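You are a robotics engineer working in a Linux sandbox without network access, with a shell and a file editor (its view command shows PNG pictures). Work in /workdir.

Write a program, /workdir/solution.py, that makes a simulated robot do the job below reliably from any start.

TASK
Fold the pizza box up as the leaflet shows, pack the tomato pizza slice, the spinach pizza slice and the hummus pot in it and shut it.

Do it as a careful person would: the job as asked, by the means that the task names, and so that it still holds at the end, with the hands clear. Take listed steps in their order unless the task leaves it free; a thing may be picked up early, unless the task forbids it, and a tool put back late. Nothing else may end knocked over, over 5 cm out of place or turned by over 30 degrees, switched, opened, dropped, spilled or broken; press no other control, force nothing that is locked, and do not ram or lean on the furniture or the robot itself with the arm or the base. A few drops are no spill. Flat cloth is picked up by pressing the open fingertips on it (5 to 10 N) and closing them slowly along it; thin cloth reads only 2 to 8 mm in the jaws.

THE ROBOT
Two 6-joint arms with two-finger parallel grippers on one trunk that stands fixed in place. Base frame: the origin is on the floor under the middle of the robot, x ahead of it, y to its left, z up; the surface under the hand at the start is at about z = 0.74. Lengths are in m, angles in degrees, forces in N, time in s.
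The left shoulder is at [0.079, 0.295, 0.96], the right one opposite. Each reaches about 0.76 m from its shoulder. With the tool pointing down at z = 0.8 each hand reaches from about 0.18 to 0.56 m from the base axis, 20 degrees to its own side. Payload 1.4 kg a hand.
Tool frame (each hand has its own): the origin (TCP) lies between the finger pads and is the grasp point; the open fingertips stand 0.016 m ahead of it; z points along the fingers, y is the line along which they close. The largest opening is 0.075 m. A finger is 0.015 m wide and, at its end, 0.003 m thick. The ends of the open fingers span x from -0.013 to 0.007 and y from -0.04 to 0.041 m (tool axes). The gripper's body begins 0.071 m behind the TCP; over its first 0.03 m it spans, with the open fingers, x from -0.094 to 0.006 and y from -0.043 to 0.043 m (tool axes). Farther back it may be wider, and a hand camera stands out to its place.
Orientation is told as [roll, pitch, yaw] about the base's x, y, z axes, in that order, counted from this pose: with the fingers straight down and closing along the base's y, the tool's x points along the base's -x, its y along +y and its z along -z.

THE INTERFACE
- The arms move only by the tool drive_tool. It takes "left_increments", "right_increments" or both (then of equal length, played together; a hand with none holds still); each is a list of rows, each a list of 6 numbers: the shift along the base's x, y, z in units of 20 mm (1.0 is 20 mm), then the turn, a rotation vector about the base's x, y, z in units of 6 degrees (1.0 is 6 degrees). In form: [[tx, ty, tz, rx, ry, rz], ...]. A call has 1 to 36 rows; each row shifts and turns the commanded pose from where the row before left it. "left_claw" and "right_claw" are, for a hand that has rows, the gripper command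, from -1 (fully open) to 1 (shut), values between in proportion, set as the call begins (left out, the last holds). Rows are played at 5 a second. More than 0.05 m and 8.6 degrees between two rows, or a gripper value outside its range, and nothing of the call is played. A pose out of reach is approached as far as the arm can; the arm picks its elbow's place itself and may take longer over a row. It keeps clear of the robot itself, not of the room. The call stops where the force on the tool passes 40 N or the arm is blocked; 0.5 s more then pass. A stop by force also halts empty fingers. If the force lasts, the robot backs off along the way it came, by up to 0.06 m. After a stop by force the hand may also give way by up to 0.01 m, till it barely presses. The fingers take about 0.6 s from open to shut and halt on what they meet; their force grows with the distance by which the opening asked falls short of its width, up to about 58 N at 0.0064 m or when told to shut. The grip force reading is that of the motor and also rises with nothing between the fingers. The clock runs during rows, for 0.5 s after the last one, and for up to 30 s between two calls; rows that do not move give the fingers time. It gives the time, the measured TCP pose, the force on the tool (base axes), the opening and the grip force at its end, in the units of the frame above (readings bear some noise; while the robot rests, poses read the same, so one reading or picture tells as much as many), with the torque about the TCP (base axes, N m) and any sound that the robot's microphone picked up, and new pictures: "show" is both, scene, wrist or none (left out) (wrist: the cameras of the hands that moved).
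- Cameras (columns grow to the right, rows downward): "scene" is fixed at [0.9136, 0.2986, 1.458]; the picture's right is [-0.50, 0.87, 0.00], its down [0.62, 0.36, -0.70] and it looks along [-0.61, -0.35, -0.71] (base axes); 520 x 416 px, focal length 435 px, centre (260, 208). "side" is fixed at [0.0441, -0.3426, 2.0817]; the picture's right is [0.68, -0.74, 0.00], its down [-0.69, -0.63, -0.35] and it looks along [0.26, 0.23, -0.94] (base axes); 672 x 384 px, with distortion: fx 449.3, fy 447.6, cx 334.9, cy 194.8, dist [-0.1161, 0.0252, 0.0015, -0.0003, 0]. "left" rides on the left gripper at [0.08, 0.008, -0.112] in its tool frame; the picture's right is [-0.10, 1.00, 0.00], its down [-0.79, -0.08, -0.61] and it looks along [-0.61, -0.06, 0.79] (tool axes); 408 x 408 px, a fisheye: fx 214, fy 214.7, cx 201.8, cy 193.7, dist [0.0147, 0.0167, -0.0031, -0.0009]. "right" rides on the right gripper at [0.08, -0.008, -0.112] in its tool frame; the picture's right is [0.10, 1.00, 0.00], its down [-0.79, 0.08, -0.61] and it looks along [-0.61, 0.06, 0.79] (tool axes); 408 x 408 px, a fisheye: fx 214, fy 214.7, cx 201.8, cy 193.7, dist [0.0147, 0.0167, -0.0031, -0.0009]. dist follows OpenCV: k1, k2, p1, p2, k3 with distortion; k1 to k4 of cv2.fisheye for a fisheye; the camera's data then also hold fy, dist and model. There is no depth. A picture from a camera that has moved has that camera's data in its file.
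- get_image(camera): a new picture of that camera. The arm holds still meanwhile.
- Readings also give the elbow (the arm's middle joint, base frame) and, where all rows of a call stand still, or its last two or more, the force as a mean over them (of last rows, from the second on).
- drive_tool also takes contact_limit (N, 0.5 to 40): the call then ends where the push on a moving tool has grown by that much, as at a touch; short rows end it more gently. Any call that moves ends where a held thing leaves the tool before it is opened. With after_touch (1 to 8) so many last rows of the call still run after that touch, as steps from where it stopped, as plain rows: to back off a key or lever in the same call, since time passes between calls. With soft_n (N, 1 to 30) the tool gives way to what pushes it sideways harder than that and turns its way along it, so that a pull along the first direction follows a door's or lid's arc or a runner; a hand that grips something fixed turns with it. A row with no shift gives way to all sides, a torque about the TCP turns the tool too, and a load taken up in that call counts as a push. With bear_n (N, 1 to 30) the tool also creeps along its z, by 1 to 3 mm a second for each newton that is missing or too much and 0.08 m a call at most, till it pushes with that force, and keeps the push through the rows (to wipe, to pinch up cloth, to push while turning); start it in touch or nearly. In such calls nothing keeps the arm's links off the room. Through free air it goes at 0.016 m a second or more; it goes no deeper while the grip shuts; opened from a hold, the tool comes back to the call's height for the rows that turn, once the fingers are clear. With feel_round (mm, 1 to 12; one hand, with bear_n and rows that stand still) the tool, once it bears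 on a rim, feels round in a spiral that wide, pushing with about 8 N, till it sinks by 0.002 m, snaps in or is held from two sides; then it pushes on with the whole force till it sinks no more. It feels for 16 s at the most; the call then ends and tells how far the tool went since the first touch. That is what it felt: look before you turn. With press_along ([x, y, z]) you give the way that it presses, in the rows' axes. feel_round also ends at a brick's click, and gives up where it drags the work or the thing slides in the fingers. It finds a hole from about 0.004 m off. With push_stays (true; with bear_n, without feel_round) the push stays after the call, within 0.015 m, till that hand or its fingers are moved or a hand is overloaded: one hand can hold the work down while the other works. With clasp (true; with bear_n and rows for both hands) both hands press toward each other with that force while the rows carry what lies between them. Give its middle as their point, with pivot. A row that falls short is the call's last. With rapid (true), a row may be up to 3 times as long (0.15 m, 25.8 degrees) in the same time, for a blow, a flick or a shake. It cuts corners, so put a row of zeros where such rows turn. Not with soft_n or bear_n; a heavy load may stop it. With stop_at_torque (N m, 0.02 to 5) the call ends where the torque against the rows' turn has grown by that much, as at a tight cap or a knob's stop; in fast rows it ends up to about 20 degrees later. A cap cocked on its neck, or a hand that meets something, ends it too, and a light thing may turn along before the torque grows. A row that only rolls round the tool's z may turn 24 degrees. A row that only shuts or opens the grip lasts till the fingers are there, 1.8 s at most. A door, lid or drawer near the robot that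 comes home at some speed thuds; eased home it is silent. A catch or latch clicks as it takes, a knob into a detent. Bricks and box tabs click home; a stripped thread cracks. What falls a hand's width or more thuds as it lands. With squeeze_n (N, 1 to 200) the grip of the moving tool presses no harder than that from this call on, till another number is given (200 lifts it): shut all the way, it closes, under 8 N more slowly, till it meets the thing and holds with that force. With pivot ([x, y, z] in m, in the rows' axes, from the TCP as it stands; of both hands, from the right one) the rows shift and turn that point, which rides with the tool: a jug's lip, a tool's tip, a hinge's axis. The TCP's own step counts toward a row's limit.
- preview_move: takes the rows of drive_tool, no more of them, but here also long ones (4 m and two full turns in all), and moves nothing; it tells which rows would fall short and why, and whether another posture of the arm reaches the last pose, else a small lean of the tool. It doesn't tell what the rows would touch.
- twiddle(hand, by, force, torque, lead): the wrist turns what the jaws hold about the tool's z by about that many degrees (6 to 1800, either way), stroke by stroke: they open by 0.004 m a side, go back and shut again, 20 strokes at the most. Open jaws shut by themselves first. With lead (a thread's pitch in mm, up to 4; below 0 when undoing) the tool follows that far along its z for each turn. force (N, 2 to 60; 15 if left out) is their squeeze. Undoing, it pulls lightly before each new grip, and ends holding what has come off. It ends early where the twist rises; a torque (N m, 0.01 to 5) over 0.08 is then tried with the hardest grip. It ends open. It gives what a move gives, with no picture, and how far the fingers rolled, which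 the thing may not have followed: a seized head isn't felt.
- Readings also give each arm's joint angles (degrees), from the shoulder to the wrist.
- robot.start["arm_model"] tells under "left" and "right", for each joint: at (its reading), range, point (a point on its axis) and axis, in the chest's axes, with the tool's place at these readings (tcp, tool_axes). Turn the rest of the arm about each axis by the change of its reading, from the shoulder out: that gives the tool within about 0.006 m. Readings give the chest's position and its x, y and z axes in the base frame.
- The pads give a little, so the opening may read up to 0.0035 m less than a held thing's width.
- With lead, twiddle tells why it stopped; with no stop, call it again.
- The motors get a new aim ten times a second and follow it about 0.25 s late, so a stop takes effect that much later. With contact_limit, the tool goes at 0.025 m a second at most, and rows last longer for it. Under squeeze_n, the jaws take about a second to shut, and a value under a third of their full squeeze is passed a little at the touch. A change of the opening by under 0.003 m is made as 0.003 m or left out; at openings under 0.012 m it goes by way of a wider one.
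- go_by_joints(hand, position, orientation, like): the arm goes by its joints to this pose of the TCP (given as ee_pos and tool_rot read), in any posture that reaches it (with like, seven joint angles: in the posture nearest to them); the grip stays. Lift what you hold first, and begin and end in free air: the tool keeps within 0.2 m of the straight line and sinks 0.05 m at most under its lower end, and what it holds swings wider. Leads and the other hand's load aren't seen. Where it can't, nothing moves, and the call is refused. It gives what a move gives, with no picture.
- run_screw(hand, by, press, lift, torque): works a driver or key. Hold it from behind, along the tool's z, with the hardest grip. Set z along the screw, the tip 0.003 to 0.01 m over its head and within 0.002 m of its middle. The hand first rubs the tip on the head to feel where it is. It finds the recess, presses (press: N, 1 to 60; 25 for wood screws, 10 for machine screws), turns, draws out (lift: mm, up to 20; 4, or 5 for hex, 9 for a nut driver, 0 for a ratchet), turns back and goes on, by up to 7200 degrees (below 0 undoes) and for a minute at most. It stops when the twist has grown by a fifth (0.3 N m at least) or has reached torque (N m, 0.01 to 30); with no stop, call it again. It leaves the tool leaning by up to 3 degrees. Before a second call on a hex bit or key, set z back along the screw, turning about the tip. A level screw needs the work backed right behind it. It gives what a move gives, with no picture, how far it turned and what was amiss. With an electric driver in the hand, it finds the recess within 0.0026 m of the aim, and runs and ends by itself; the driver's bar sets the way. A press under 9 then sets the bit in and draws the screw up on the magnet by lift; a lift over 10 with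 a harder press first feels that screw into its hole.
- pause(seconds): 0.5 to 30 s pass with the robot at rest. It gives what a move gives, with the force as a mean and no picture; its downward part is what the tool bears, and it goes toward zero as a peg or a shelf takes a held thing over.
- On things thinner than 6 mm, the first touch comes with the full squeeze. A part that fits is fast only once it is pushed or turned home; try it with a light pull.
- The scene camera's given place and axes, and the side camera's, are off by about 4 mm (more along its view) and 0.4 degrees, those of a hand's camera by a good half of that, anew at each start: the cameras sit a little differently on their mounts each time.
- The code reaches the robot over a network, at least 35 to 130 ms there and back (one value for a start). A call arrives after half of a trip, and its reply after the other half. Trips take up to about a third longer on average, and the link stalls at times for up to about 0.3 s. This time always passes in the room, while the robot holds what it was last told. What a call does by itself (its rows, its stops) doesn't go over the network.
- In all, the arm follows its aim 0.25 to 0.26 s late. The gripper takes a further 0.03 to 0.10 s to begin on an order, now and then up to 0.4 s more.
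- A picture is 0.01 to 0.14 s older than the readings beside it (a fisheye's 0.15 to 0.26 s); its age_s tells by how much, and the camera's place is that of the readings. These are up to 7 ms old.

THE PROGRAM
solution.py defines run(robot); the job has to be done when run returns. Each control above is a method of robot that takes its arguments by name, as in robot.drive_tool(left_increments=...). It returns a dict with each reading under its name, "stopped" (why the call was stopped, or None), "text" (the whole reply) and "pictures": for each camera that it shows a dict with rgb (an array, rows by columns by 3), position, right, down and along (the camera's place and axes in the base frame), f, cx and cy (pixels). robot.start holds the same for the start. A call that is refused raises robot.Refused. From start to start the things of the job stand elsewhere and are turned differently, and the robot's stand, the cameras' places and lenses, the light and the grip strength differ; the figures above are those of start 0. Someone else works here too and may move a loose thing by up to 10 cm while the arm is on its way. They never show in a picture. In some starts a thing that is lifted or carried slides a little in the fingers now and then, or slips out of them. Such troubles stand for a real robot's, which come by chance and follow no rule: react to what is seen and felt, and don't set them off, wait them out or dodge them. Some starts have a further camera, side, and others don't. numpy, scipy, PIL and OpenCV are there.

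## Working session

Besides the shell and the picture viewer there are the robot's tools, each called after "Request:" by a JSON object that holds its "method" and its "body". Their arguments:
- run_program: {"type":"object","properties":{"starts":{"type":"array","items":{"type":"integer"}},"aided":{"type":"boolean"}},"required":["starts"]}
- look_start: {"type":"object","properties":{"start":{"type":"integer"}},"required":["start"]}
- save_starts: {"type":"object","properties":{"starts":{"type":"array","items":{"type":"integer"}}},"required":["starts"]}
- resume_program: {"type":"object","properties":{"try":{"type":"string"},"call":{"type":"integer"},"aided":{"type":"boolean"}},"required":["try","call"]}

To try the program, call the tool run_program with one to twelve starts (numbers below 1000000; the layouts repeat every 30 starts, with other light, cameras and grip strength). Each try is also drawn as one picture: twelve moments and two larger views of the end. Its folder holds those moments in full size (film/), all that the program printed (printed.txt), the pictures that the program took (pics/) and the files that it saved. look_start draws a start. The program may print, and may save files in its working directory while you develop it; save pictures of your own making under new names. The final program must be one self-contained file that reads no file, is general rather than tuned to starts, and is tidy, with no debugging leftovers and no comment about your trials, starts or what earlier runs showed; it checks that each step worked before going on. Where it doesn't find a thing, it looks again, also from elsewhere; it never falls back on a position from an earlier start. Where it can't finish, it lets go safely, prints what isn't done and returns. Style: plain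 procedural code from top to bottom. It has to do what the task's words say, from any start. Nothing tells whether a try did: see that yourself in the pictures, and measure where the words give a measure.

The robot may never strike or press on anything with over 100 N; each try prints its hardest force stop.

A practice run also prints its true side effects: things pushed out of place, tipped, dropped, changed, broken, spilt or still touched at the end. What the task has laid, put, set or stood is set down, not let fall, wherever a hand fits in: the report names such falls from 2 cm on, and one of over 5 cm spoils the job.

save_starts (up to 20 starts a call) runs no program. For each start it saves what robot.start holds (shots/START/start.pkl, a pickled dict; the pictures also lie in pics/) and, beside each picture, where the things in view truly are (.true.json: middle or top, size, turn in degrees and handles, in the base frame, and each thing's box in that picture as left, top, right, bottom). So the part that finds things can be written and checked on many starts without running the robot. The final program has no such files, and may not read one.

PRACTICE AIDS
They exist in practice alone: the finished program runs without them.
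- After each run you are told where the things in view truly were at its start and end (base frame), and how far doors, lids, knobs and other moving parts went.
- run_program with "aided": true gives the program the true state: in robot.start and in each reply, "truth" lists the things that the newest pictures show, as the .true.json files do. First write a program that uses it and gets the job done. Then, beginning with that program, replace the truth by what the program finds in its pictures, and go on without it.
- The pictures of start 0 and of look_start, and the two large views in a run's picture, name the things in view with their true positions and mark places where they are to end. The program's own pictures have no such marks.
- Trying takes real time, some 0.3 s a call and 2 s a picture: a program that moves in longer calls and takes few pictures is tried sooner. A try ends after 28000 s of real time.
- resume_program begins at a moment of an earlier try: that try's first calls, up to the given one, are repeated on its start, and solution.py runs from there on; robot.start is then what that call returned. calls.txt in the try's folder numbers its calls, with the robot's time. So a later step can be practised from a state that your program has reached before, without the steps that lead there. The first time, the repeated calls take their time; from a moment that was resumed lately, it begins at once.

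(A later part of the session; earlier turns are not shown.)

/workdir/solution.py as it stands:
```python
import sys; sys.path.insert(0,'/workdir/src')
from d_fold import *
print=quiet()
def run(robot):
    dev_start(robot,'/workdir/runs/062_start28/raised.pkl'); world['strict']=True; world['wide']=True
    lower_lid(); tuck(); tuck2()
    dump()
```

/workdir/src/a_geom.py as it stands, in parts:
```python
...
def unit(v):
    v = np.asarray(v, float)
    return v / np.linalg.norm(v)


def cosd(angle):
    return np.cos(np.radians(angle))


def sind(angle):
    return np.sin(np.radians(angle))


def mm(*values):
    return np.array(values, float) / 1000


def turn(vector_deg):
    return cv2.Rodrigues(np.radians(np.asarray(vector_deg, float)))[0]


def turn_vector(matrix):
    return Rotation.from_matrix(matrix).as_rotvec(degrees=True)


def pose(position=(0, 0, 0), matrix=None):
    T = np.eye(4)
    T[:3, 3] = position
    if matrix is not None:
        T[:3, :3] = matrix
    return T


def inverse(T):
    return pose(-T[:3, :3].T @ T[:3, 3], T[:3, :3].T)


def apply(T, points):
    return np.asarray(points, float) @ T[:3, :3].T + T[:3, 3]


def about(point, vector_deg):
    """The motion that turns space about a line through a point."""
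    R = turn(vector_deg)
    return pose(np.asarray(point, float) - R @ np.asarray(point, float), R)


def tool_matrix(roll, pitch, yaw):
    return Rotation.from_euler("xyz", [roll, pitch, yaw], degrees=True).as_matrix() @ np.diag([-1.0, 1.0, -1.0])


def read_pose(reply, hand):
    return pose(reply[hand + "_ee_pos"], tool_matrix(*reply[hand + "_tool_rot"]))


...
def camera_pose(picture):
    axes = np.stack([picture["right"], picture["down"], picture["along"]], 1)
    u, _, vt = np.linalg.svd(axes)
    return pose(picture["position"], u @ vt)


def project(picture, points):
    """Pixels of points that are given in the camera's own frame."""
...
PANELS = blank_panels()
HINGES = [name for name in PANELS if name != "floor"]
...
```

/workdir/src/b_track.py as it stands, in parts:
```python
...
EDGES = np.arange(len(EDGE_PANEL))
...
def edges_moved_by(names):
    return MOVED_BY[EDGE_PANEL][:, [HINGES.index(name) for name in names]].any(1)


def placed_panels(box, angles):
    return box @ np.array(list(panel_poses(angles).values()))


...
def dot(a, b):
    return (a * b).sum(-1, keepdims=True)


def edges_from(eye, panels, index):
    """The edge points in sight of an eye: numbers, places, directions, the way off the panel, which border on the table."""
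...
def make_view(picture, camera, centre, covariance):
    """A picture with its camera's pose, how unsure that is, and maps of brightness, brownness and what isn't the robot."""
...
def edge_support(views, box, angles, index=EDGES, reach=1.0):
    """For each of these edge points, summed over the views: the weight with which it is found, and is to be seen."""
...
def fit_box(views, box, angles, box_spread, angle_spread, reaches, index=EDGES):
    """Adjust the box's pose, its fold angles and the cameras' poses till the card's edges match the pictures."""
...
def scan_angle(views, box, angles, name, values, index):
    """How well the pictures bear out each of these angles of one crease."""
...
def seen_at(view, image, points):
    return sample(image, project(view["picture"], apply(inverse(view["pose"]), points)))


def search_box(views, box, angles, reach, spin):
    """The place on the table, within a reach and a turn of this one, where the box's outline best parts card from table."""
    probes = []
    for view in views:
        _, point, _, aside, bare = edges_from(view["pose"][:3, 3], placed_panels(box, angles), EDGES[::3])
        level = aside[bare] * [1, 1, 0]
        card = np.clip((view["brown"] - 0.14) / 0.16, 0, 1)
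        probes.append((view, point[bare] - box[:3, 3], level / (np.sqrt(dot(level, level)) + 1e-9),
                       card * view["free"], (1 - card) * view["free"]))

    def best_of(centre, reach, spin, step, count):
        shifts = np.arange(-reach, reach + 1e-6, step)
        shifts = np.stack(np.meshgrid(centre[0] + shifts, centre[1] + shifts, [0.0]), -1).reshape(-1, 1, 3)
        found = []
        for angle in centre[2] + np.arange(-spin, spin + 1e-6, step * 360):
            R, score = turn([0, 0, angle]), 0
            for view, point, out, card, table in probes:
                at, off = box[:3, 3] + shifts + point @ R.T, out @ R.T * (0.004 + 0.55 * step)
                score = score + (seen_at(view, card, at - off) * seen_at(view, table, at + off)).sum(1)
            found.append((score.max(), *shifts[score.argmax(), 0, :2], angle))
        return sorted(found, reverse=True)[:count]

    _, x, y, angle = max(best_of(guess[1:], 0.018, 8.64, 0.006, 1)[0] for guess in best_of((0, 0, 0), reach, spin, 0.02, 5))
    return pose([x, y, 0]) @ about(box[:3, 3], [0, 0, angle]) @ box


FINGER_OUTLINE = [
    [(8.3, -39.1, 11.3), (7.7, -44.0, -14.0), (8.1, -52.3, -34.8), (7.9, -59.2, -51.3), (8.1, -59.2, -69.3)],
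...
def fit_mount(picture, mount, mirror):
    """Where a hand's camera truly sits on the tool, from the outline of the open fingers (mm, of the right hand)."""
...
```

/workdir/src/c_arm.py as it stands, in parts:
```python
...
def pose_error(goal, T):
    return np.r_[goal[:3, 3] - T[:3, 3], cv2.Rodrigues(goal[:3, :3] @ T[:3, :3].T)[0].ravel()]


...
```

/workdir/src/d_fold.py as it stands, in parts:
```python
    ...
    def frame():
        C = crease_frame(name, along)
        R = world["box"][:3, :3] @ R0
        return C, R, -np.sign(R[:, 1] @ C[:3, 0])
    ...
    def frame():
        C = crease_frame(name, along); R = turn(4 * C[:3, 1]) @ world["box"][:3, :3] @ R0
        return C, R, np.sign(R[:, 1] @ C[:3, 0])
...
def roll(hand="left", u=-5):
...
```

View /workdir/tmp/a.png

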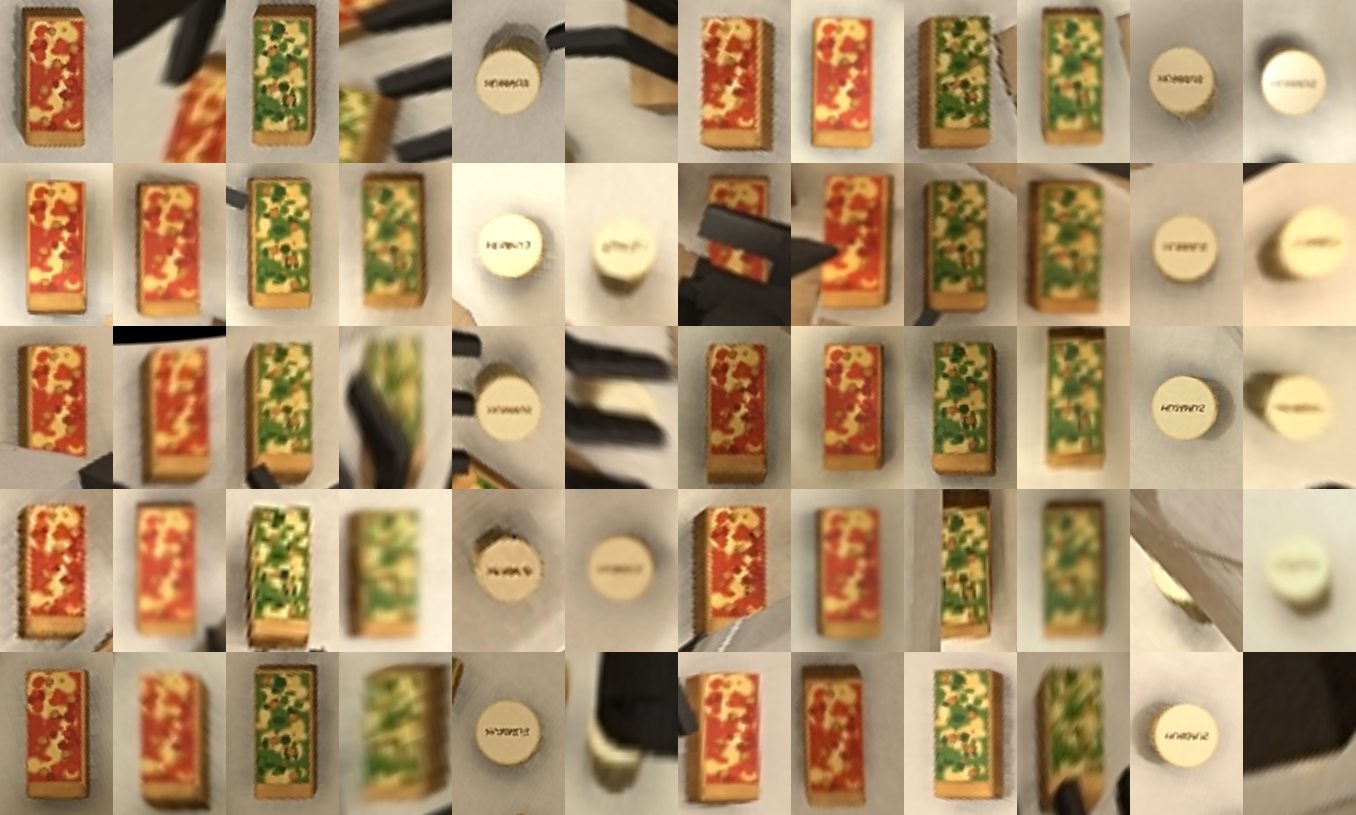

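```bash
cd /workdir && python3 - <<'E'
s=open('src/b_track.py').read()
a=s.index('def search_box'); b=s.index('FINGER_OUTLINE')
s=s[:a]+'''def best_places(score, T, reach, step, spins, count=1):
    """Try a pose shifted over a square grid and turned about its z; score(places, axes) rates the tries."""
    shifts = np.arange(-np.round(reach / step), np.round(reach / step) + 1) * step
    places = apply(T, np.stack(np.meshgrid(shifts, shifts, [0.0]), -1).reshape(-1, 3))
    axes = [T[:3, :3] @ turn([0, 0, spin]) for spin in spins]
    scores, found = np.array([score(places[:, None], R) for R in axes]), []
    for _ in range(count):
        j, k = np.unravel_index(scores.argmax(), scores.shape)
        found.append((scores[j, k], pose(places[k], axes[j])))
        scores[max(0, j - 2):j + 3, np.linalg.norm(places - places[k], axis=1) < 2.5 * step] = -np.inf
    return found


def search_box(views, box, angles, reach, spin):
    """The place on the table, within a reach and a turn of this one, where the box's outline best parts card from table."""
    probes = []
    for view in views:
        _, point, _, aside, bare = edges_from(view["pose"][:3, 3], placed_panels(box, angles), EDGES[::3])
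        out = aside[bare] @ box[:3, :3] * [1, 1, 0]
        card = np.clip((view["brown"] - 0.14) / 0.16, 0, 1)
        probes.append((view, apply(inverse(box), point[bare]), out / (np.sqrt(dot(out, out)) + 1e-9),
                       card * view["free"], (1 - card) * view["free"]))

    def scorer(gap):
        return lambda places, R: sum((seen_at(view, card, places + (point - gap * out) @ R.T)
                                      * seen_at(view, table, places + (point + gap * out) @ R.T)).sum(1)
                                     for view, point, out, card, table in probes)

    rough = best_places(scorer(0.015), box, reach, 0.02, np.arange(-spin, spin + 1, 7.5), 5)
    return max((best_places(scorer(0.007), T, 0.018, 0.006, np.arange(-8, 9, 2))[0] for _, T in rough), key=lambda p: p[0])[1]


'''+s[b:]
s+='''

# ---------------------------------------------------------------- finding the food
# A piece's frame has its origin in the middle of its top; a slice has its crust at +y.

TOMATO, SPINACH, POT = "tomato pizza slice", "spinach pizza slice", "hummus pot"
FOOD_SIZE = {TOMATO: mm(48, 104, 16), SPINACH: mm(48, 104, 16), POT: mm(52, 52, 21)}
RING = np.array([[cosd(a), sind(a), 0] for a in range(0, 360, 15)])


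def ramp(value, low, high):
    return np.clip((value - low) / (high - low), 0, 1)


def slice_scorer(view, name, gap):
    """Rates places by how well a rectangle of topping, of this slice's colour, ends at its border."""
    red, yellow = view["shade"][..., 0] - view["shade"][..., 1], view["shade"][..., 1] - view["shade"][..., 2]
    sauce = ramp(red, 0.42, 0.58) * ramp(red - yellow, -0.15, 0.05) if name == TOMATO else ramp(-red, -0.04, 0.08) * ramp(yellow, 0.2, 0.35)
    topping = np.maximum(sauce, ramp(-red, -0.24, -0.14) * ramp(yellow, 0.3, 0.42))
    rim = [(s * 21.5, y, 0, s, 0, 0) for s in (-1, 1) for y in np.linspace(-44, 32, 10)]
    rim = np.array(rim + [(x, y, 0, 0, s, 0) for s, y in ((-1, -50), (1, 39)) for x in np.linspace(-15, 15, 5)])
    within, beyond = (rim[:, :3] / 1000 + s * gap * rim[:, 3:] for s in (-1, 1))
    middle = np.array([(x, y, 0) for x in (-12, 0, 12) for y in np.linspace(-40, 30, 6)]) / 1000
    crust = np.array([(x, 45.5, 0) for x in (-14, 0, 14)]) / 1000
    bread = ramp(view["brown"], 0.45, 0.65)

    def score(places, R):
        def at(image, points):
            return seen_at(view, image, places + points @ R.T)
        border = (at(topping, within) * (1 - at(topping, beyond))).mean(1)
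        return (0.85 * border + 0.15 * at(bread, crust).mean(1)) * ramp(at(sauce, middle).mean(1), 0.03, 0.25)
    return score


def pot_scorer(view, name, gap):
    """Rates places by how well a cream disc, brighter than what is round it and with a word on it, shows there."""
    bright = view["shade"][..., :2].mean(2)
    yellow = view["shade"][..., 1] - view["shade"][..., 2]
    cream = ramp(bright, -0.4, -0.2) * ramp(-view["brown"], -0.5, -0.36) * (0.3 + 0.7 * ramp(yellow, 0.02, 0.1))
    within, beyond, word = RING * (0.026 - gap), RING * (0.026 + gap), np.vstack([RING[::3] * 0.004, RING[::2] * 0.009])

    def score(places, R):
        def at(image, points):
            return seen_at(view, image, places + points @ R.T)
        lid = at(bright, within)
        rim = ramp(lid - at(bright, beyond) + np.maximum(0, at(yellow, within) - at(yellow, beyond)), 0.0, 0.2)
        middle = at(bright, word).mean(1)
        darker = ramp(np.median(lid, 1) - middle, -0.02, 0.05) * ramp(middle, -0.9, -0.6)
        return (rim * at(cream, within)).mean(1) * (0.3 + 0.7 * darker)
    return score


def search_food(views, name, T, reach, spin):
    """The best place for a piece of food within a reach and a turn of this one, and how well it shows there (0 to 1 a view)."""
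    def scorer(gap):
        scores = [(pot_scorer if name == POT else slice_scorer)(view, name, gap) for view in views]
        return lambda places, R: sum(score(places, R) for score in scores)

    def spins(most, step):
        return [0] if name == POT else np.arange(-most, most + 0.1, step)

    fine = scorer(0.004)
    rough = best_places(scorer(0.007), T, reach, 0.008, spins(spin, 15), 4)
    score, T = max((best_places(fine, T, 0.008, 0.002, spins(9, 3))[0] for _, T in rough), key=lambda p: p[0])
    return best_places(scorer(0.002), T, 0.003, 0.00075, spins(3, 1))[0][1], score
'''
open('src/b_track.py','w').write(s)
E
cat > tmp/food1.py <<'E'
from init import *
S=pickle.load(open('views.pkl','rb'))
use=sys.argv[1].split(',')
for s,(V,tr) in S.items():
    vs=[make_view(v['picture'],v['pose'],v['centre'],v['covariance']) for c,v in V.items() if c in use]; out=[]; t0=time.time()
    for n in FOOD_SIZE:
        t=tr[n]; G=pose([*t['centre'][:2],t['foot_top_z'][1]],turn([0,0,t['yaw']]))
        T,sc=search_food(vs,n,pose([.5,.1,.74+FOOD_SIZE[n][2]]),.33,180); e=pose_error(T,G)
        f=[(pot_scorer if n==POT else slice_scorer)(v,n,.007) for v in vs]
        alt=[round(float(q),2) for q,U in best_places(lambda p,R:sum(g(p,R) for g in f),pose([.5,.1,.74+FOOD_SIZE[n][2]]),.33,.008,[0] if n==POT else np.arange(0,180,30),12) if np.linalg.norm(U[:2,3]-G[:2,3])>.06][:1]
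        out.append(f"{np.linalg.norm(e[:2])*1000:4.0f}mm {0 if n==POT else np.degrees(e[5]):4.0f}d {sc:.2f} {alt}")
    print(s,' | '.join(out),f'{time.time()-t0:.0f}s')
E
cd tmp && python3 food1.py scene,left
```

```text
0    2mm    1d 1.35 [] |    2mm   -1d 1.77 [] |    2mm    0d 1.64 [0.54] 5s
1    2mm    1d 0.82 [0.49] |   12mm  180d 0.92 [0.67] |    2mm    0d 1.01 [0.68] 6s
2  286mm   59d 0.89 [1.13] |   13mm   88d 0.22 [0.07] |    2mm    0d 0.80 [0.45] 6s
3   17mm   -3d 0.79 [] |    4mm    1d 1.28 [] |  193mm    0d 0.50 [0.62] 6s
4    5mm    1d 1.47 [] |    1mm    0d 1.86 [] |    1mm    0d 1.11 [0.3] 6s
5    3mm    0d 1.56 [] |    2mm    0d 1.91 [0.42] |    3mm    0d 1.68 [0.38] 5s
6   56mm    1d 0.82 [0.52] |    1mm    0d 0.95 [0.41] |  156mm    0d 0.31 [0.38] 6s
7    7mm -178d 0.89 [0.39] |    1mm    0d 1.25 [] |    4mm    0d 1.21 [0.43] 6s
8    2mm    0d 0.77 [0.52] |   48mm  178d 0.90 [0.48] |    2mm    0d 0.79 [0.71] 6s
9    0mm    0d 1.46 [0.72] |    3mm    0d 1.89 [] |    1mm    0d 1.28 [0.44] 6s
10    1mm    6d 1.18 [] |    6mm    2d 1.26 [] |    1mm    0d 1.76 [0.56] 6s
11    2mm   -2d 0.68 [] |    3mm    0d 1.57 [] |  128mm    0d 0.52 [0.63] 6s
12   11mm  180d 1.03 [] |    2mm   -1d 1.34 [] |  174mm    0d 0.33 [0.38] 6s
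13    1mm   -1d 1.39 [] |    1mm   -1d 1.56 [] |    3mm    0d 1.11 [0.38] 6s
14    5mm   -1d 1.22 [] |    3mm   -1d 1.92 [] |    0mm    0d 1.68 [0.49] 6s
15    1mm    0d 1.45 [] |    3mm    0d 1.84 [0.5] |    1mm    0d 2.00 [0.35] 6s
16    3mm    1d 1.43 [] |    2mm    0d 1.93 [] |    6mm    0d 1.50 [0.39] 6s
17    3mm    2d 1.41 [] |    2mm   -1d 1.63 [] |    2mm    0d 1.68 [0.72] 6s
18    3mm    0d 1.27 [] |   12mm  179d 1.02 [] |    2mm    0d 1.29 [0.39] 5s
19    4mm -175d 0.94 [0.72] |    3mm    1d 1.79 [] |    1mm    0d 1.09 [0.35] 6s
20    0mm   -1d 1.16 [] |    1mm    0d 1.70 [] |    1mm    0d 1.73 [0.25] 6s
21    2mm    1d 0.60 [0.25] |    3mm    0d 0.88 [0.62] |    3mm    0d 0.60 [0.6] 6s
22    3mm    1d 1.56 [] |    3mm    0d 1.88 [] |    1mm    0d 1.71 [0.31] 6s
23    8mm    2d 0.91 [] |    3mm   -1d 1.17 [0.31] |    2mm    0d 1.00 [0.6] 6s
24    4mm    0d 1.29 [0.84] |    3mm   -1d 1.66 [] |    2mm    0d 1.01 [0.34] 7s
25    5mm  179d 1.21 [0.43] |    2mm    0d 1.43 [] |  430mm    0d 0.52 [0.47] 6s
26   13mm -168d 0.69 [0.36] |    5mm    0d 0.85 [] |    1mm    0d 0.67 [0.3] 6s
27    3mm    1d 0.70 [0.52] |   64mm   -3d 0.96 [0.76] |    1mm    0d 1.02 [0.35] 6s
28   10mm   -2d 1.02 [] |    3mm   -1d 1.59 [0.49] |    2mm    0d 1.00 [0.46] 6s
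29    3mm    0d 0.90 [0.25] |    3mm    0d 0.99 [0.24] |    1mm    0d 1.04 [0.24] 6s
```

```bash
cd /workdir && cat runs/*/out.txt runs/*/printed.txt 2>/dev/null | grep -a 'stopped' | sed -E 's/[0-9]+(\.[0-9]+)?/N/g' | cut -c1-260 | sort | uniq -c | sort -rn | head -12; python3 -c "
import pickle;s=pickle.load(open('shots/0/start.pkl','rb'));m=s['arm_model']
print(m['left']['range'],m['right']['range']);print(m['left']['point'],m['left']['tcp'],m['left']['at'])
import numpy as np
for k in range(30):
    s=pickle.load(open(f'shots/{k}/start.pkl','rb')); print(np.round(s['left_ee_pos'],2),np.round(s['right_ee_pos'],2),np.round(s['chest position'],2)[2],end=' | ')
"; sed -n '4,$p' runs/028_start28/solution.py | cut -c1-220; sed -n '4,$p' runs/037_start28/solution.py | cut -c1-220;  sed -n '4,$p' runs/038_start28/solution.py | cut -c1-220;  sed -n '4,$p' runs/056_start28/solution.py | cut -c1-220; sed -n '4,$p' runs/062_start28/solution.py | cut -c1-220
```

```text
     26 stopped: None ['right hand out of reach, approached as far as the arm can: row N (row N: joint N at its end (N is at the shoulder); short by N m and N degrees)']
     18 stopped: stopped in row N (left hand): the arm was blocked (hand on something outside); the commanded pose is now the measured one []
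     17 stopped: None ["right hand out of reach, approached as far as the arm can: row N (row N: the arm would meet the robot's body; short by N m and N degrees)"]
     12 stopped: None ['right hand out of reach, approached as far as the arm can: row N (row N: the arm would meet the other arm; short by N m and N degrees)']
      9 stopped: stopped in row N (right hand): the arm was blocked (hand on something outside); the commanded pose is now the measured one []
      8 stopped: stopped in row N (left hand): the held thing left the tool; the commanded pose is now the measured one []
      7 stopped: stopped in row N (right hand): the force on the tool passed its limit at N N (the readings are from after the stop); the commanded pose is now the measured one []
      3 stopped: None ["left hand out of reach, approached as far as the arm can: row N (row N: the arm would meet the robot's body; short by N m and N degrees)"]
      1 touch moved [-N.   N  N -N -N.   N] lag [ N  N  N -N  N  N] [ -N  -N -N] [-N, N, N] stopped in row N (right hand): the force on the tool changed by as much as was asked; the commanded pose now lies on the row's line, as far along as the tool got False N
      1 stopped: stopped in row N (right hand): the arm was blocked; the commanded pose is now the measured one []
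      1 stopped: stopped in row N (left hand): the arm was blocked (arm near the robot's body); the commanded pose is now the measured one []
      1 stopped: ["right joints allow a turn about the tool's z of: [N, N]", 'chest position: [-N, -N, N]', 'chest axes: [[N, N, N], [N, N, N], [N, N, N]]']
[[-148.0, 173.0], [-88.0, 118.0], [0.0, 0.0], [2.0, 175.0], [-88.0, 88.0], [2.0, 178.0], [-118.0, 118.0]] [[-148.0, 173.0], [-88.0, 118.0], [0.0, 0.0], [2.0, 175.0], [-88.0, 88.0], [2.0, 178.0], [-118.0, 118.0]]
[[0.06, 0.3, -0.0409], [0.0794, 0.2952, 0.0], [0.0794, 0.2952, 0.0], [0.1244, 0.2842, 0.2599], [0.3693, 0.2243, 0.2533], [0.4078, 0.2149, 0.1793], [0.3693, 0.2238, 0.144]] [0.3251, 0.2225, 0.0131] [13.76, 10.1, 0.0, 95.17, 74.66, 89.29, 13.42]
[0.33 0.22 0.97] [ 0.26 -0.06  0.98] 0.96 | [0.35 0.5  0.95] [ 0.29 -0.17  1.  ] 0.96 | [0.35 0.49 0.95] [ 0.32 -0.23  0.98] 0.96 | [0.27 0.46 0.98] [ 0.29 -0.17  1.  ] 0.96 | [0.32 0.23 1.03] [ 0.27 -0.03  0.95] 0.96 | [0.35 0.19 0.95] [ 0.32 -0.08  0.95] 0.96 | [0.31 0.12 0.97] [ 0.35 -0.17  0.95] 0.96 | [0.34 0.5  0.95] [ 0.3  -0.14  1.01] 0.96 | [0.3  0.14 1.01] [ 0.25 -0.1   1.01] 0.96 | [0.32 0.1  0.95] [ 0.33 -0.22  1.  ] 0.96 | [0.32 0.23 1.03] [ 0.26 -0.06  1.  ] 0.96 | [0.28 0.44 0.98] [ 0.29 -0.16  0.98] 0.96 | [0.32 0.53 0.95] [ 0.32 -0.1   0.95] 0.96 | [0.27 0.05 0.95] [ 0.31 -0.24  0.95] 0.96 | [0.32 0.1  0.97] [ 0.29 -0.17  0.99] 0.96 | [0.28 0.17 1.03] [ 0.27 -0.03  0.95] 0.96 | [0.32 0.09 0.95] [ 0.31 -0.13  0.95] 0.96 | [0.3  0.14 0.99] [ 0.3  -0.14  0.99] 0.96 | [0.34 0.21 0.95] [ 0.26 -0.08  1.02] 0.96 | [0.32 0.1  0.95] [ 0.3  -0.14  1.01] 0.96 | [0.34 0.2  0.97] [ 0.32 -0.09  0.95] 0.96 | [0.31 0.54 0.95] [ 0.36 -0.16  0.95] 0.96 | [0.32 0.24 0.97] [ 0.27 -0.    0.95] 0.96 | [0.28 0.44 1.02] [ 0.34 -0.19  0.95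] 0.96 | [0.35 0.17 0.95] [ 0.3  -0.14  0.98] 0.96 | [0.26 0.08 1.02] [ 0.28 -0.18  1.  ] 0.96 | [0.34 0.51 0.95] [ 0.31 -0.12  1.  ] 0.96 | [0.31 0.14 0.97] [ 0.31 -0.13  1.  ] 0.96 | [0.32 0.52 0.95] [ 0.32 -0.11  0.95] 0.96 | [0.25 0.47 0.99] [ 0.26 -0.09  0.99] 0.96 | def run(robot):
    dev_start(robot,'/workdir/runs/025_start28/b.pkl')
    first_lift('right','inner',0,0,42,L=47)
    first_lift('right','flap',0,0,42,L=40)
    first_lift('right','far wing',-220,90,42,L=40.6)
    first_lift('right','near wing',-220,90,42,L=40.6); save('lifted')
    move('right',tp((0,-100,120),RM(90,[28,0,0])))
    hold('left',10,50)
    sweep('right','near side',-35,RM(90,[28,0,0]),49,139)
    move('right',tp((0,-100,120),RM(90,[28,0,0])))
    unhold('left',40); hold('left',-50,50)
    sweep('right','far side',-35,RM(90,[28,0,0]),49,139); save('sides')
    dump()
def run(robot):
    dev_start(robot,'/workdir/runs/028_start28/lifted.pkl')
    ears=lambda a: np.interp(a,[133,142],[0,0.15])
    move('right',tp((-110,-100,110),RM(90,[28,0,0])))
    hold('left',10,50); sweep('right','near side',-35,RM(90,[28,0,0]),49,158,ears)
    unhold('left'); hold('left',-50,50); sweep('right','far side',-35,RM(90,[28,0,0]),49,158,ears); save('sides')
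    dump()
def run(robot):
    dev_start(robot,'/workdir/runs/037_start28/sides.pkl')
    move('right',tp((0,-130,120),RM(90,[28,0,0])))
    unhold('left',70); hold('left',55,172,RM(0,[-42,0,0]),press=16)
    move('right',tp((90,-120,110),RM(90)))
    ear('right','far','back',start=-10); ear('right','near','back',start=-15)
    ear('right','near','front',start=-25); ear('right','far','front',start=10)
    move('right',tp((-10,-35,110),RM(0,[17,0,0])))
    hold('right',-10,-35,RM(0,[17,0,0]),press=22)
    unhold('left',40); save('prefront')
    front(upto=5)
    ways('left',[(168,39.5,30,0,-2,0),(150,50,30,0,-2.5,0),(128,58,30,0,-3,0),(102,68,30,20,-3,-1),(80,72,33,35,-3.5,-2),(68,70,35,40,-5,-5),(58,62,35,40,-4,-7),(55,52,33,38,-3,-8),(56,44,22,33,-3,-8),(57,36,8,29,-2,-9),
    save('rolled')
    T = true_pose('left')
    follow('left', [T] * 4); follow('left', [T] * 4, opening=0.035, squeeze_n=200); peek('left',"opened")
    move('left', pose([0, 0, 0.07]) @ T); peek('left','up')
    dump()
def run(robot):
    dev_start(robot,'/workdir/runs/048_start28/dragged.pkl'); world['strict']=True
    L=RM(0,[0,-8,0],[-20,0,0]); R=RM(90,[12,0,0])
    move('left',tp((0,130,170),RM(0)))
    first_lift('right','far wing',-220,90,42,L=40.6)
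    first_lift('right','near wing',-220,90,42,L=40.6); save('lifted')
    move('right',tp((90,-240,110),R))
    move('left',tp((0,-30,130),L))
    hold('left',0,-58,L,press=23); save('held')
    counter('left',[2.5,0,-23])
    sweep('right','far wing',-187,R,40.6,172); save('wing1')
    move('right',tp((-60,-240,100),R)); counter('left',[-2.5,0,-23])
    sweep('right','near wing',-187,R,40.6,172); save('wing2')
    move('right',tp((0,-290,100),RM(0))); counter('left',[0,-2,-23])
    sweep('right','flap',0,RM(0),40.3,100); save('flap')
    dump()
def run(robot):
    dev_start(robot,'/workdir/runs/056_start28/flap.pkl'); world['strict']=True; world['wide']=True
    L=RM(0,[0,-8,0],[-27,0,0])
    unhold('left',70); hold('left',0,-10,L,press=18)
    raise_back(); unhold('left',110); save('raised')
    lower_lid()
    dump()
```

```bash
cd /workdir && rm src/dev.py src/d_fold.py && cat > src/c_arm.py <<'E'
from b_track import *


# ---------------------------------------------------------------- the arms

HANDS = ("left", "right")
JOINTS = [0, 1, 3, 4, 5, 6]
STIFFNESS = np.array([80.0, 80, 80, 10, 10, 10])       # N m per radian
FLEX = np.array([0.03, 0.035, 0.065, 0.065, 0.1, 0])   # the share of a joint's give that its reading misses
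MOST_LEAD, MOST_GAP = 12.0, 0.11                       # how far a command may lead: degrees a joint, m at the tool
TIP = (0, 0, 16)                                       # mm: between the fingertips, in the tool's frame
WIDEST = 75.0                                          # mm

world = {}                                             # the robot, its last reply and all that is known of the scene


class Halted(Exception):
    """A move ended against something, or what the hand worked on was not as it should be."""


class NotDone(Exception):
    """A step could not be finished."""


def start_arms(robot):
    reply = robot.start
    world.update(robot=robot, reply=reply, heard="")
    for hand in HANDS:
        model = reply["arm_model"][hand]
        chest = pose(reply["chest position"], np.array(reply["chest axes"]).T)
        u, _, vt = np.linalg.svd(chest[:3, :3] @ np.array(model["tool_axes"]).T)
        world[hand] = {
            "points": apply(chest, np.array(model["point"])[JOINTS]),
            "axes": np.array([unit(chest[:3, :3] @ model["axis"][k]) for k in JOINTS]),
            "at": np.array(model["at"])[JOINTS], "range": np.array(model["range"])[JOINTS],
            "tool": pose(apply(chest, model["tcp"]), u @ vt),
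            "command": read_pose(reply, hand),
            "offset": np.zeros(6),                     # true joint angles less those read
            "lag": np.array([[0.33, 1.05, 0.45, 0.55, 0.75, 0.45],           # command less reading, turning up
                             [-0.37, -1.15, -0.9, -0.47, -0.8, -0.6]]),      # and turning down
            "push": np.zeros(6),                       # force and torque that the tool is asked to exert
        }


def forward(hand, joints):
    """The tool's pose at these joint angles, and its Jacobian."""
    arm = world[hand]
    T, points, axes = np.eye(4), [], []
    for point, axis, angle in zip(arm["points"], arm["axes"], joints - arm["at"]):
        points.append(apply(T, point))
        axes.append(T[:3, :3] @ axis)
        T = T @ about(point, axis * angle)
    T = T @ arm["tool"]
    return T, np.hstack([np.cross(axes, T[:3, 3] - points), axes]).T


def pose_error(goal, T):
    return np.r_[goal[:3, 3] - T[:3, 3], cv2.Rodrigues(goal[:3, :3] @ T[:3, :3].T)[0].ravel()]


def solve(hand, goal, joints):
    """Joint angles for a tool pose, from a guess near by, and whether they meet it."""
    for _ in range(25):
        T, J = forward(hand, joints)
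        error = pose_error(goal, T)
        if np.abs(error).max() < 2e-5:
            return joints, True
        step = np.degrees(np.linalg.solve(J.T @ J + 1e-6 * np.eye(6), J.T @ error))
        joints = joints + step / max(1.0, np.abs(step).max() / 25)
    return joints, False


def joint_room(hand, goal):
    """By how many degrees the joints stay within their ranges at a pose; below zero where it is out of reach."""
    arm = world[hand]
    way = goal[:3, 3] - arm["points"][0]
    heading = np.degrees(np.arctan2(way[1], way[0])) * np.sign(arm["axes"][0][2])
    joints, met = solve(hand, goal, np.array([heading, 45.0, 90, 45, 90, 0]))
    joints = (joints - arm["offset"] + 180) % 360 - 180
    return np.minimum(joints - arm["range"][:, 0], arm["range"][:, 1] - joints).min() if met else -90.0


def read_joints(hand):
    reply = world["reply"]
    return solve(hand, read_pose(reply, hand), np.array(reply[hand + "_joint angles"])[JOINTS])[0]


def give(hand, joints, push):
    """How far each joint's command has to lead for the tool to push with this force and torque."""
    J = forward(hand, joints)[1]
    lead = J.T @ push / STIFFNESS
    return np.degrees(lead) / max(1.0, np.degrees(np.abs(lead).max()) / MOST_LEAD, np.linalg.norm(J[:3] @ lead) / MOST_GAP)


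def true_joints(hand):
    joints = read_joints(hand) + world[hand]["offset"]
    return joints - FLEX * give(hand, joints, world[hand]["push"])


def true_pose(hand):
    return forward(hand, true_joints(hand))[0]


def opening(hand):
    return world["reply"][hand + "_opening"] * 1000


def wrench(T, at, force):
    """Force and torque about the TCP, for a force in the box's axes at a point of the tool (mm), and a torque if given."""
    load = (np.r_[force, 0, 0, 0][:6].reshape(2, 3) @ world["box"][:3, :3].T).ravel()
    return load + np.r_[0, 0, 0, np.cross(T[:3, :3] @ mm(*at), load[:3])]


def between(a, b, step, turn_step=4.0):
    """Poses from after a up to b, evenly spaced."""
    shift, spin = b[:3, 3] - a[:3, 3], turn_vector(b[:3, :3] @ a[:3, :3].T)
    count = int(max(1, np.ceil(np.linalg.norm(shift) / step), np.ceil(np.linalg.norm(spin) / turn_step)))
    return [pose(a[:3, 3] + shift * k / count, turn(spin * k / count) @ a[:3, :3]) for k in range(1, count + 1)]


def command_pose(hand, joints):
    limits = world[hand]["range"]
    return forward(hand, np.clip(joints, limits[:, 0] + 1.5, limits[:, 1] - 1.5))[0]


def commands_for(hand, path, pushes):
    """Commands that make the soft, rubbing joints follow a path of true poses and exert the given pushes."""
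    arm = world[hand]
    joints = [true_joints(hand)]
    for goal in path:
        joints.append(solve(hand, goal, joints[-1])[0])
    joints = np.array(joints)
    loads = [(1 + FLEX) * give(hand, q, push) for q, push in zip(joints, [arm["push"]] + pushes)]
    steps = np.diff(joints, axis=0)
    middle, half = arm["lag"].mean(0), (arm["lag"][0] - arm["lag"][1]) / 2
    aims, lead = [], np.zeros(6)
    for k in range(len(steps)):
        ahead = steps[k:k + 3].sum(0) if k + 1 < len(steps) else steps[max(0, k - 2):].sum(0)
        lead = np.where(np.abs(ahead) > 0.06, np.sign(ahead), lead * 0.7)
        if k == 0:
            aims.append(joints[0] + middle + half * lead * 0.8 + loads[0])
        aims.append(joints[k + 1] + middle + half * lead + loads[k + 1])
    arm["push"] = pushes[-1]
    return [command_pose(hand, q - arm["offset"]) for q in aims], joints


def play(commands, jaws=None, **options):
    """Send lists of commanded poses, one for each hand that moves. Gives whether all of it was played."""
    rows = {}
    for hand, poses in commands.items():
        rows[hand] = []
        for goal in poses:
            for T in between(world[hand]["command"], goal, 0.045, 8.0):
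                error = pose_error(T, world[hand]["command"])
                rows[hand].append(np.r_[error[:3] / 0.02, np.degrees(error[3:]) / 6].round(5).tolist())
                world[hand]["command"] = T
    count = max(len(r) for r in rows.values())
    for first in range(0, count, 36):
        call = dict(options)
        for hand, r in rows.items():
            call[hand + "_increments"] = (r + [[0.0] * 6] * (count - len(r)))[first:first + 36]
            if jaws and hand in jaws:
                call[hand + "_claw"] = float(np.clip(1 - 2 * jaws[hand] / WIDEST, -1, 1))
        reply = world["reply"] = world["robot"].drive_tool(**call)
        world["heard"] += " ".join(line for line in reply["text"].split("\n") if line.startswith("heard"))
        if reply["stopped"]:
            held = {hand: world[hand]["push"] for hand in HANDS}
            for hand in HANDS:
                world[hand].update(command=read_pose(reply, hand), push=np.zeros(6))
            for hand in HANDS:
                if hand not in commands and held[hand].any():
                    lean_on(hand, held[hand])
            if "left the tool" not in reply["stopped"]:
                raise Halted(reply["stopped"])
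            return False
    return True


def lean_on(hand, push):
    """Exert a force and torque from where the tool stands."""
    arm, joints = world[hand], true_joints(hand)
    arm["push"] = push
    play({hand: [command_pose(hand, joints - arm["offset"] + arm["lag"].mean(0) + (1 + FLEX) * give(hand, joints, push))]})


def follow(hand, path, push=(0, 0, 0), at=TIP, jaws=None, rest=1, fade=4, **options):
    """Take the tool along true poses, one a row, while its push (N, box axes) goes over to the given ones."""
    arm = world[hand]
    forces = np.broadcast_to(np.asarray(push, float), (len(path), np.shape(push)[-1]))
    for _ in range(4):
        shares = np.minimum(1, np.arange(1, len(path) + 1) / min(len(path), fade))
        pushes = [arm["push"] * (1 - share) + share * wrench(T, at, force) for T, force, share in zip(path, forces, shares)]
        commands, joints = commands_for(hand, path, pushes)
        if play({hand: commands + commands[-1:] * rest}, None if jaws is None else {hand: jaws}, **options):
            return joints
        here = true_pose(hand)
        nearest = np.argmin([np.linalg.norm(pose_error(T, here) * [1, 1, 1, 0.1, 0.1, 0.1]) for T in path])
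        left = np.minimum(np.arange(nearest, max(len(path), nearest + 3)), len(path) - 1)
        path, forces = [path[k] for k in left], forces[left]
    raise Halted("the move was cut short again and again")


def stay(hand, rows, push=(0, 0, 0), **options):
    follow(hand, [true_pose(hand)] * rows, push, **options)


def move(hand, *goals, step=0.02, **options):
    """Go through free air by way of these poses, easing in at the end, and learn how far the joints lag."""
    arm, path = world[hand], [true_pose(hand)]
    for goal in goals:
        path += between(path[-1], goal, step, 5.0)
    last = pose_error(path[-1], path[-2])
    ending = [pose(path[-1][:3, 3] - last[:3] * f, turn(-np.degrees(last[3:]) * f) @ path[-1][:3, :3]) for f in (0.45, 0.15, 0)]
    joints = follow(hand, path[1:-1] + ending, **options)
    if len(joints) > 4 and "push" not in options:
        reached = read_joints(hand)
        lag, last = solve(hand, arm["command"], reached)[0] - reached, joints[-1] - joints[-4]
        for j in np.where((np.abs(last) > 0.4) & (np.abs(last) < 5))[0]:
            way = int(last[j] < 0)
            if abs(lag[j] - arm["lag"][way, j]) < 1.0:
                arm["lag"][way, j] += 0.3 * np.clip(lag[j] - arm["lag"][way, j], -0.5, 0.5)


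def settle(hand, goal, within=1.2):
    """Nudge the tool till it is within so many mm of its goal; a joint that has hardly any way to go is left alone."""
    arm = world[hand]
    weight = np.array([1000, 1000, 700, 60, 60, 40.0])
    middle, half = arm["lag"].mean(0), (arm["lag"][0] - arm["lag"][1]) / 2
    for _ in range(4):
        joints = read_joints(hand)
        T, J = forward(hand, joints + arm["offset"])
        error = pose_error(goal, T) * weight
        if np.linalg.norm(error[:3]) < within and np.linalg.norm(error[3:]) < 1.5:
            break
        used = np.ones(6, bool)
        while True:
            step = np.zeros(6)
            step[used] = np.degrees(np.linalg.lstsq(J[:, used] * weight[:, None], error, rcond=0.002)[0])
            size = np.where(used, np.abs(step), np.inf)
            if size.min() > 0.2 or used.sum() == 2:
                break
            used[size.argmin()] = False
        aims = [joints + middle + f * step + g * half * np.sign(step) for f, g in ((0, 0.6), (0.6, 0.9), (1, 0.95))]
        play({hand: [command_pose(hand, q) for q in aims]})


def steer(hand, path, pushes, at=TIP, extra=(0, 0, 0), gain=0.5, **options):
    """Follow a short stretch in touch with the work. Gives the push to add on the next one, to make up what it fell short."""
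    follow(hand, path, np.asarray(pushes, float) + extra, at, **options)
    T, J = forward(hand, true_joints(hand))
    J = J[:3] + np.cross(J[3:].T, T[:3, :3] @ mm(*at)).T
    short = apply(path[-1], mm(*at)) - apply(T, mm(*at))
    more = np.clip(gain * np.linalg.solve(J @ (J / STIFFNESS).T, short) @ world["box"][:3, :3], -1.5, 1.5)
    world[hand]["push"] = world[hand]["push"] + wrench(T, at, more)
    return extra + more


# Poses over the box are given in mm in its frame.

def facing(yaw=0, lean=0, tilt=0):
    """The tool's axes: turned by yaw, its fingertips tilted away from the robot and then leant toward the front wall."""
    return turn([lean, 0, 0]) @ turn([0, -tilt, 0]) @ tool_matrix(0, 0, yaw)


def spot(point, axes, at=TIP):
    """The tool's pose that has a point of it at a place over the box."""
    return world["box"] @ pose(mm(*point) - axes @ mm(*at), axes)


def where(hand, at=TIP):
    return apply(inverse(world["box"]) @ true_pose(hand), mm(*at)) * 1000


def raised(T, height):
    return pose(mm(0, 0, height)) @ T


def stretches(way, rows):
    """The rows of numbers that lead evenly from each line of a table to the next."""
    way = np.array(way, float)
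    return [np.linspace(a, b, rows + 1)[1:] for a, b in zip(way, way[1:])]
E
cat > src/d_see.py <<'E'
from c_arm import *


# ---------------------------------------------------------------- looking

TABLE = 0.74
JOINT_DOUBT = np.array([0.3, 0.5, 0.5, 0.8, 0.8, 0.8])     # degrees by which a joint's offset may change between looks
CELL = 0.01
MAP_X, MAP_Y = np.arange(0.1, 0.85, CELL), np.arange(-0.8, 0.55, CELL)


def view_of(camera, picture, doubt=1.0):
    if camera in HANDS:
        T, J = forward(camera, true_joints(camera))
        J = J * np.repeat([np.pi / 180, 1], 3)[:, None] * JOINT_DOUBT * doubt
        view = make_view(picture, T @ world[camera]["mount"], T[:3, 3], J @ J.T + np.diag(np.repeat([0.001, 0.1], 3)) ** 2)
        return dict(view, camera=camera, joints=true_joints(camera))
    T = world["cameras"].get(camera, camera_pose(picture))
    spread = [0.001, 0.06] if camera in world["cameras"] else [0.004, 0.35]
    return dict(make_view(picture, T, T[:3, 3], np.diag(np.repeat(spread, 3)) ** 2), camera=camera)


def take_view(camera, doubt=1.0):
    return view_of(camera, world["robot"].get_image(camera=camera)["pictures"][camera], doubt)


def adopt(view):
    """Keep what a fit has shown about a camera's place: for a hand, as offsets of its joints."""
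    if view["camera"] in HANDS:
        arm = world[view["camera"]]
        arm["offset"] = arm["offset"] + solve(view["camera"], view["pose"] @ inverse(arm["mount"]), view["joints"])[0] - view["joints"]
    else:
        world["cameras"].setdefault(view["camera"], view["pose"])


def level(T):
    return pose([*T[:2, 3], TABLE], turn([0, 0, heading(T)]))


def heading(T):
    return np.degrees(np.arctan2(T[1, 0], T[0, 0]))


def expect(name, angle, doubt):
    """Note the angle that a crease should have now, for the next look to check."""
    world["angles"][name], world["doubts"][name], world["play"][name] = float(angle), doubt, 2.0


def fit_state(views, box, shift):
    """The box's pose and angles that fit the views best, and the share of its edges that are found with them."""
    angles, doubts = dict(world["angles"]), world["doubts"]
    box_spread = [shift, shift, 0.0002, 0.1, 0.1, shift * 300]
    sure = EDGES[~edges_moved_by(doubts)]
    box, angles, _ = fit_box(views, box, angles, box_spread, world["play"], (14, 9, 6, 4), sure)
    for name in [name for name in HINGES if name in doubts] * min(len(doubts), 2):
        values = np.arange(-60 if "ear" in name else 0, 150, 2.0)
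        scores = scan_angle(views, box, angles, name, values, EDGES[edges_moved_by([name])])
        scores = np.convolve(np.pad(scores, 1, "edge"), [0.25, 0.5, 0.25], "valid")
        angles[name] = values[np.argmax(scores - np.minimum(4, 0.5 * ((values - world["angles"][name]) / doubts[name]) ** 2))]
    box, angles, _ = fit_box(views, box, angles, box_spread, {**world["play"], **dict.fromkeys(doubts, 6.0)}, (4, 3, 2))
    found, due = edge_support(views, box, angles)
    return box, angles, found.sum() / (due.sum() + 10)


def look(*cameras, shift=0.002):
    """Take pictures and bring up to date where the box and the hands are; search if the box is not where it was."""
    views = [take_view(camera) for camera in cameras]
    given = [view["pose"] for view in views]
    box, angles, share = fit_state(views, world["box"], shift)
    if share < 0.62:
        others = [dict(view, pose=T) for view, T in zip(views, given)]
        others += [take_view(camera) for camera in world["cameras"] if camera not in cameras]
        again = fit_state(others, search_box(others, world["box"], world["angles"], 0.14, 30), 0.01)
        if again[2] > share:
            views, (box, angles, share) = others, again
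    if share > 0.45:
        world.update(box=level(box), angles=angles, doubts={})
        for view in views:
            adopt(view)
    world["share"] = share
    return views


def calibrate_mount(hand, reply):
    """Measure a hand camera's place from a picture of its open fingers, and keep the clearest result."""
    arm, picture = world[hand], reply["pictures"][hand]
    given = inverse(read_pose(reply, hand)) @ camera_pose(picture)
    mount, share = fit_mount(picture, given, 1 if hand == "right" else -1)
    if share > arm.get("mount share", -1):
        arm["mount"], arm["mount share"] = mount if share > 0.5 else given, share


def over_table(x, y, z, tilt=0, yaw=0):
    return pose([x, y, z], turn([0, 0, yaw]) @ facing(tilt=tilt))


def find_blank():
    """Find the flat blank with all cameras, and with it where each camera truly is. Gives the views."""
    for x, y in ((0.29, 0.0), (0.25, 0.12), (0.33, -0.06)):
        move("right", over_table(x, -0.24 - y / 2, 0.97, 10), jaws=WIDEST, step=0.035)
        move("left", over_table(x, 0.13 + y, 0.97, 10), jaws=WIDEST, step=0.035)
        world["cameras"] = {}
        fixed = [take_view(camera) for camera in world["robot"].start["pictures"] if camera not in HANDS]
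        box = search_box(fixed, pose([0.44, -0.12, TABLE]), world["angles"], 0.28, 180)
        views = list(fixed)
        for hand in HANDS:
            reply = dict(world["reply"], **world["robot"].get_image(camera=hand))
            calibrate_mount(hand, reply)
            view = view_of(hand, reply["pictures"][hand], 3.0)
            view["pose"] = box @ inverse(search_box([view], box, world["angles"], 0.06, 8)) @ view["pose"]
            fit_box([view], box, world["angles"], [1e-4] * 3 + [0.01] * 3, world["play"], (14, 9, 6, 4))
            views.append(view)
        box, _, share = fit_state(views, box, 0.02)
        if share > 0.6:
            world["box"] = level(box)
            for view in views:
                adopt(view)
            return views
    raise NotDone("the box's blank was not found")


def table_end(views, axis, places, across):
    """Where along x or y, among these places, the pale table begins."""
    points = np.full((len(places), len(across), 3), TABLE)
    points[..., axis], points[..., 1 - axis] = places[:, None], across
    step, score = np.eye(3)[axis] * 0.008, 0
    for view in views:
        pale = 1 - ramp(view["brown"], 0.15, 0.3)
        score = score + (seen_at(view, pale * view["free"], points + step) * seen_at(view, 1 - pale, points - step)).mean(1)
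    score = np.convolve(score, [1, 2, 3, 2, 1], "same") / 9
    return places[score.argmax()] if score.max() > 0.25 else places[0]


def food_corners(name, T, margin=0.0):
    size = FOOD_SIZE[name]
    rim = RING * (size[0] / 2 + margin) if name == POT else np.sign(RING[3::6]) * (size / 2 + margin)
    return apply(T, np.vstack([rim, rim - [0, 0, size[2]]]))


def map_table(views):
    """Heights of the other things on the table: what no hand camera has seen the table, the blank or the food through."""
    world["near edge"] = table_end(views, 0, np.arange(0.08, 0.45, 0.002), np.arange(-0.45, 0.3, 0.01))
    world["wall"] = table_end(views, 1, np.arange(-0.8, -0.3, 0.002), world["near edge"] + np.arange(0.02, 0.35, 0.01))
    levels = np.arange(0.005, 0.1, 0.015)
    cells = np.stack(np.meshgrid(MAP_X, MAP_Y, TABLE + levels, indexing="ij"), -1)
    taken = np.ones(cells.shape[:3], bool)
    shapes = [apply(world["box"], np.c_[outline, np.zeros(len(outline))]) for _, _, _, outline in PANELS.values()]
    shapes += [food_corners(name, T, 0.006) for name, T in world["food"].items()]
    for view in views:
        if view["camera"] in HANDS:
            known = np.zeros(view["brown"].shape, np.uint8)
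            for shape in shapes:
                rim = np.linspace(shape, np.roll(shape, 1, 0), 6).reshape(-1, 3)
                pixels = project(view["picture"], apply(inverse(view["pose"]), rim))
                cv2.fillConvexPoly(known, cv2.convexHull(pixels.round().astype(np.int32)), 1)
            clear = view["free"] * np.maximum(cv2.dilate(known, np.ones((5, 5), np.uint8)), view["brown"] < 0.27)
            taken &= seen_at(view, clear.astype(np.float32), cells) < 0.5
    heights = (taken * (levels + 0.008)).max(2)
    heights[MAP_X < world["near edge"] + 0.015] = 0
    heights[:, MAP_Y < world["wall"] + 0.02] = 0
    world["heights"] = heights.astype(np.float32)


def find_food(name, views, near=None):
    """Search the table, or the neighbourhood of a place, for a piece of food. Gives whether it showed clearly."""
    height = TABLE + FOOD_SIZE[name][2]
    T, score = search_food(views, name, pose([0.5, 0.12, height]) if near is None else level(near) @ pose([0, 0, height - TABLE]),
                           0.34 if near is None else 0.13, 180)
    if score > 0.55:
        world["food"][name] = T
    return score > 0.55


def survey():
    """Find the blank, the food, the table's ends and what else stands on it."""
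    world.update(angles=dict.fromkeys(HINGES, 0.0), play=dict.fromkeys(HINGES, 0.2), doubts={}, food={}, box=np.eye(4))
    for hand in HANDS:
        calibrate_mount(hand, world["robot"].start)
    views = find_blank()
    for x, y, tilt, yaw in ((0.36, 0.33, 20, -10), (0.47, 0.12, 28, -10)):
        move("left", over_table(x, y, 0.98, tilt, yaw), step=0.035)
        views += look("left")[:1]
    for name in FOOD_SIZE:
        find_food(name, [view for view in views if view["camera"] != "right"])
    map_table(views)
    return views
E
python3 - <<'E'
s=open('/workdir/src/b_track.py').read()
s=s.replace('''    bread = ramp(view["brown"], 0.45, 0.65)
''','''    bread, cheese = ramp(view["brown"], 0.45, 0.65), ramp(-red, -0.42, -0.28) * ramp(yellow, 0.3, 0.42)
''').replace('''        return (0.85 * border + 0.15 * at(bread, crust).mean(1)) * ramp(at(sauce, middle).mean(1), 0.03, 0.25)
''','''        colours = ramp(at(sauce, middle).mean(1), 0.03, 0.25) * ramp(at(cheese, middle).mean(1), -0.05, 0.08)
        return (0.85 * border + 0.15 * at(bread, crust).mean(1)) * colours
''').replace("np.linspace(-40, 30, 6)","np.linspace(-42, 32, 9)")
open('/workdir/src/b_track.py','w').write(s)
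E
```

```text
(no output)
```

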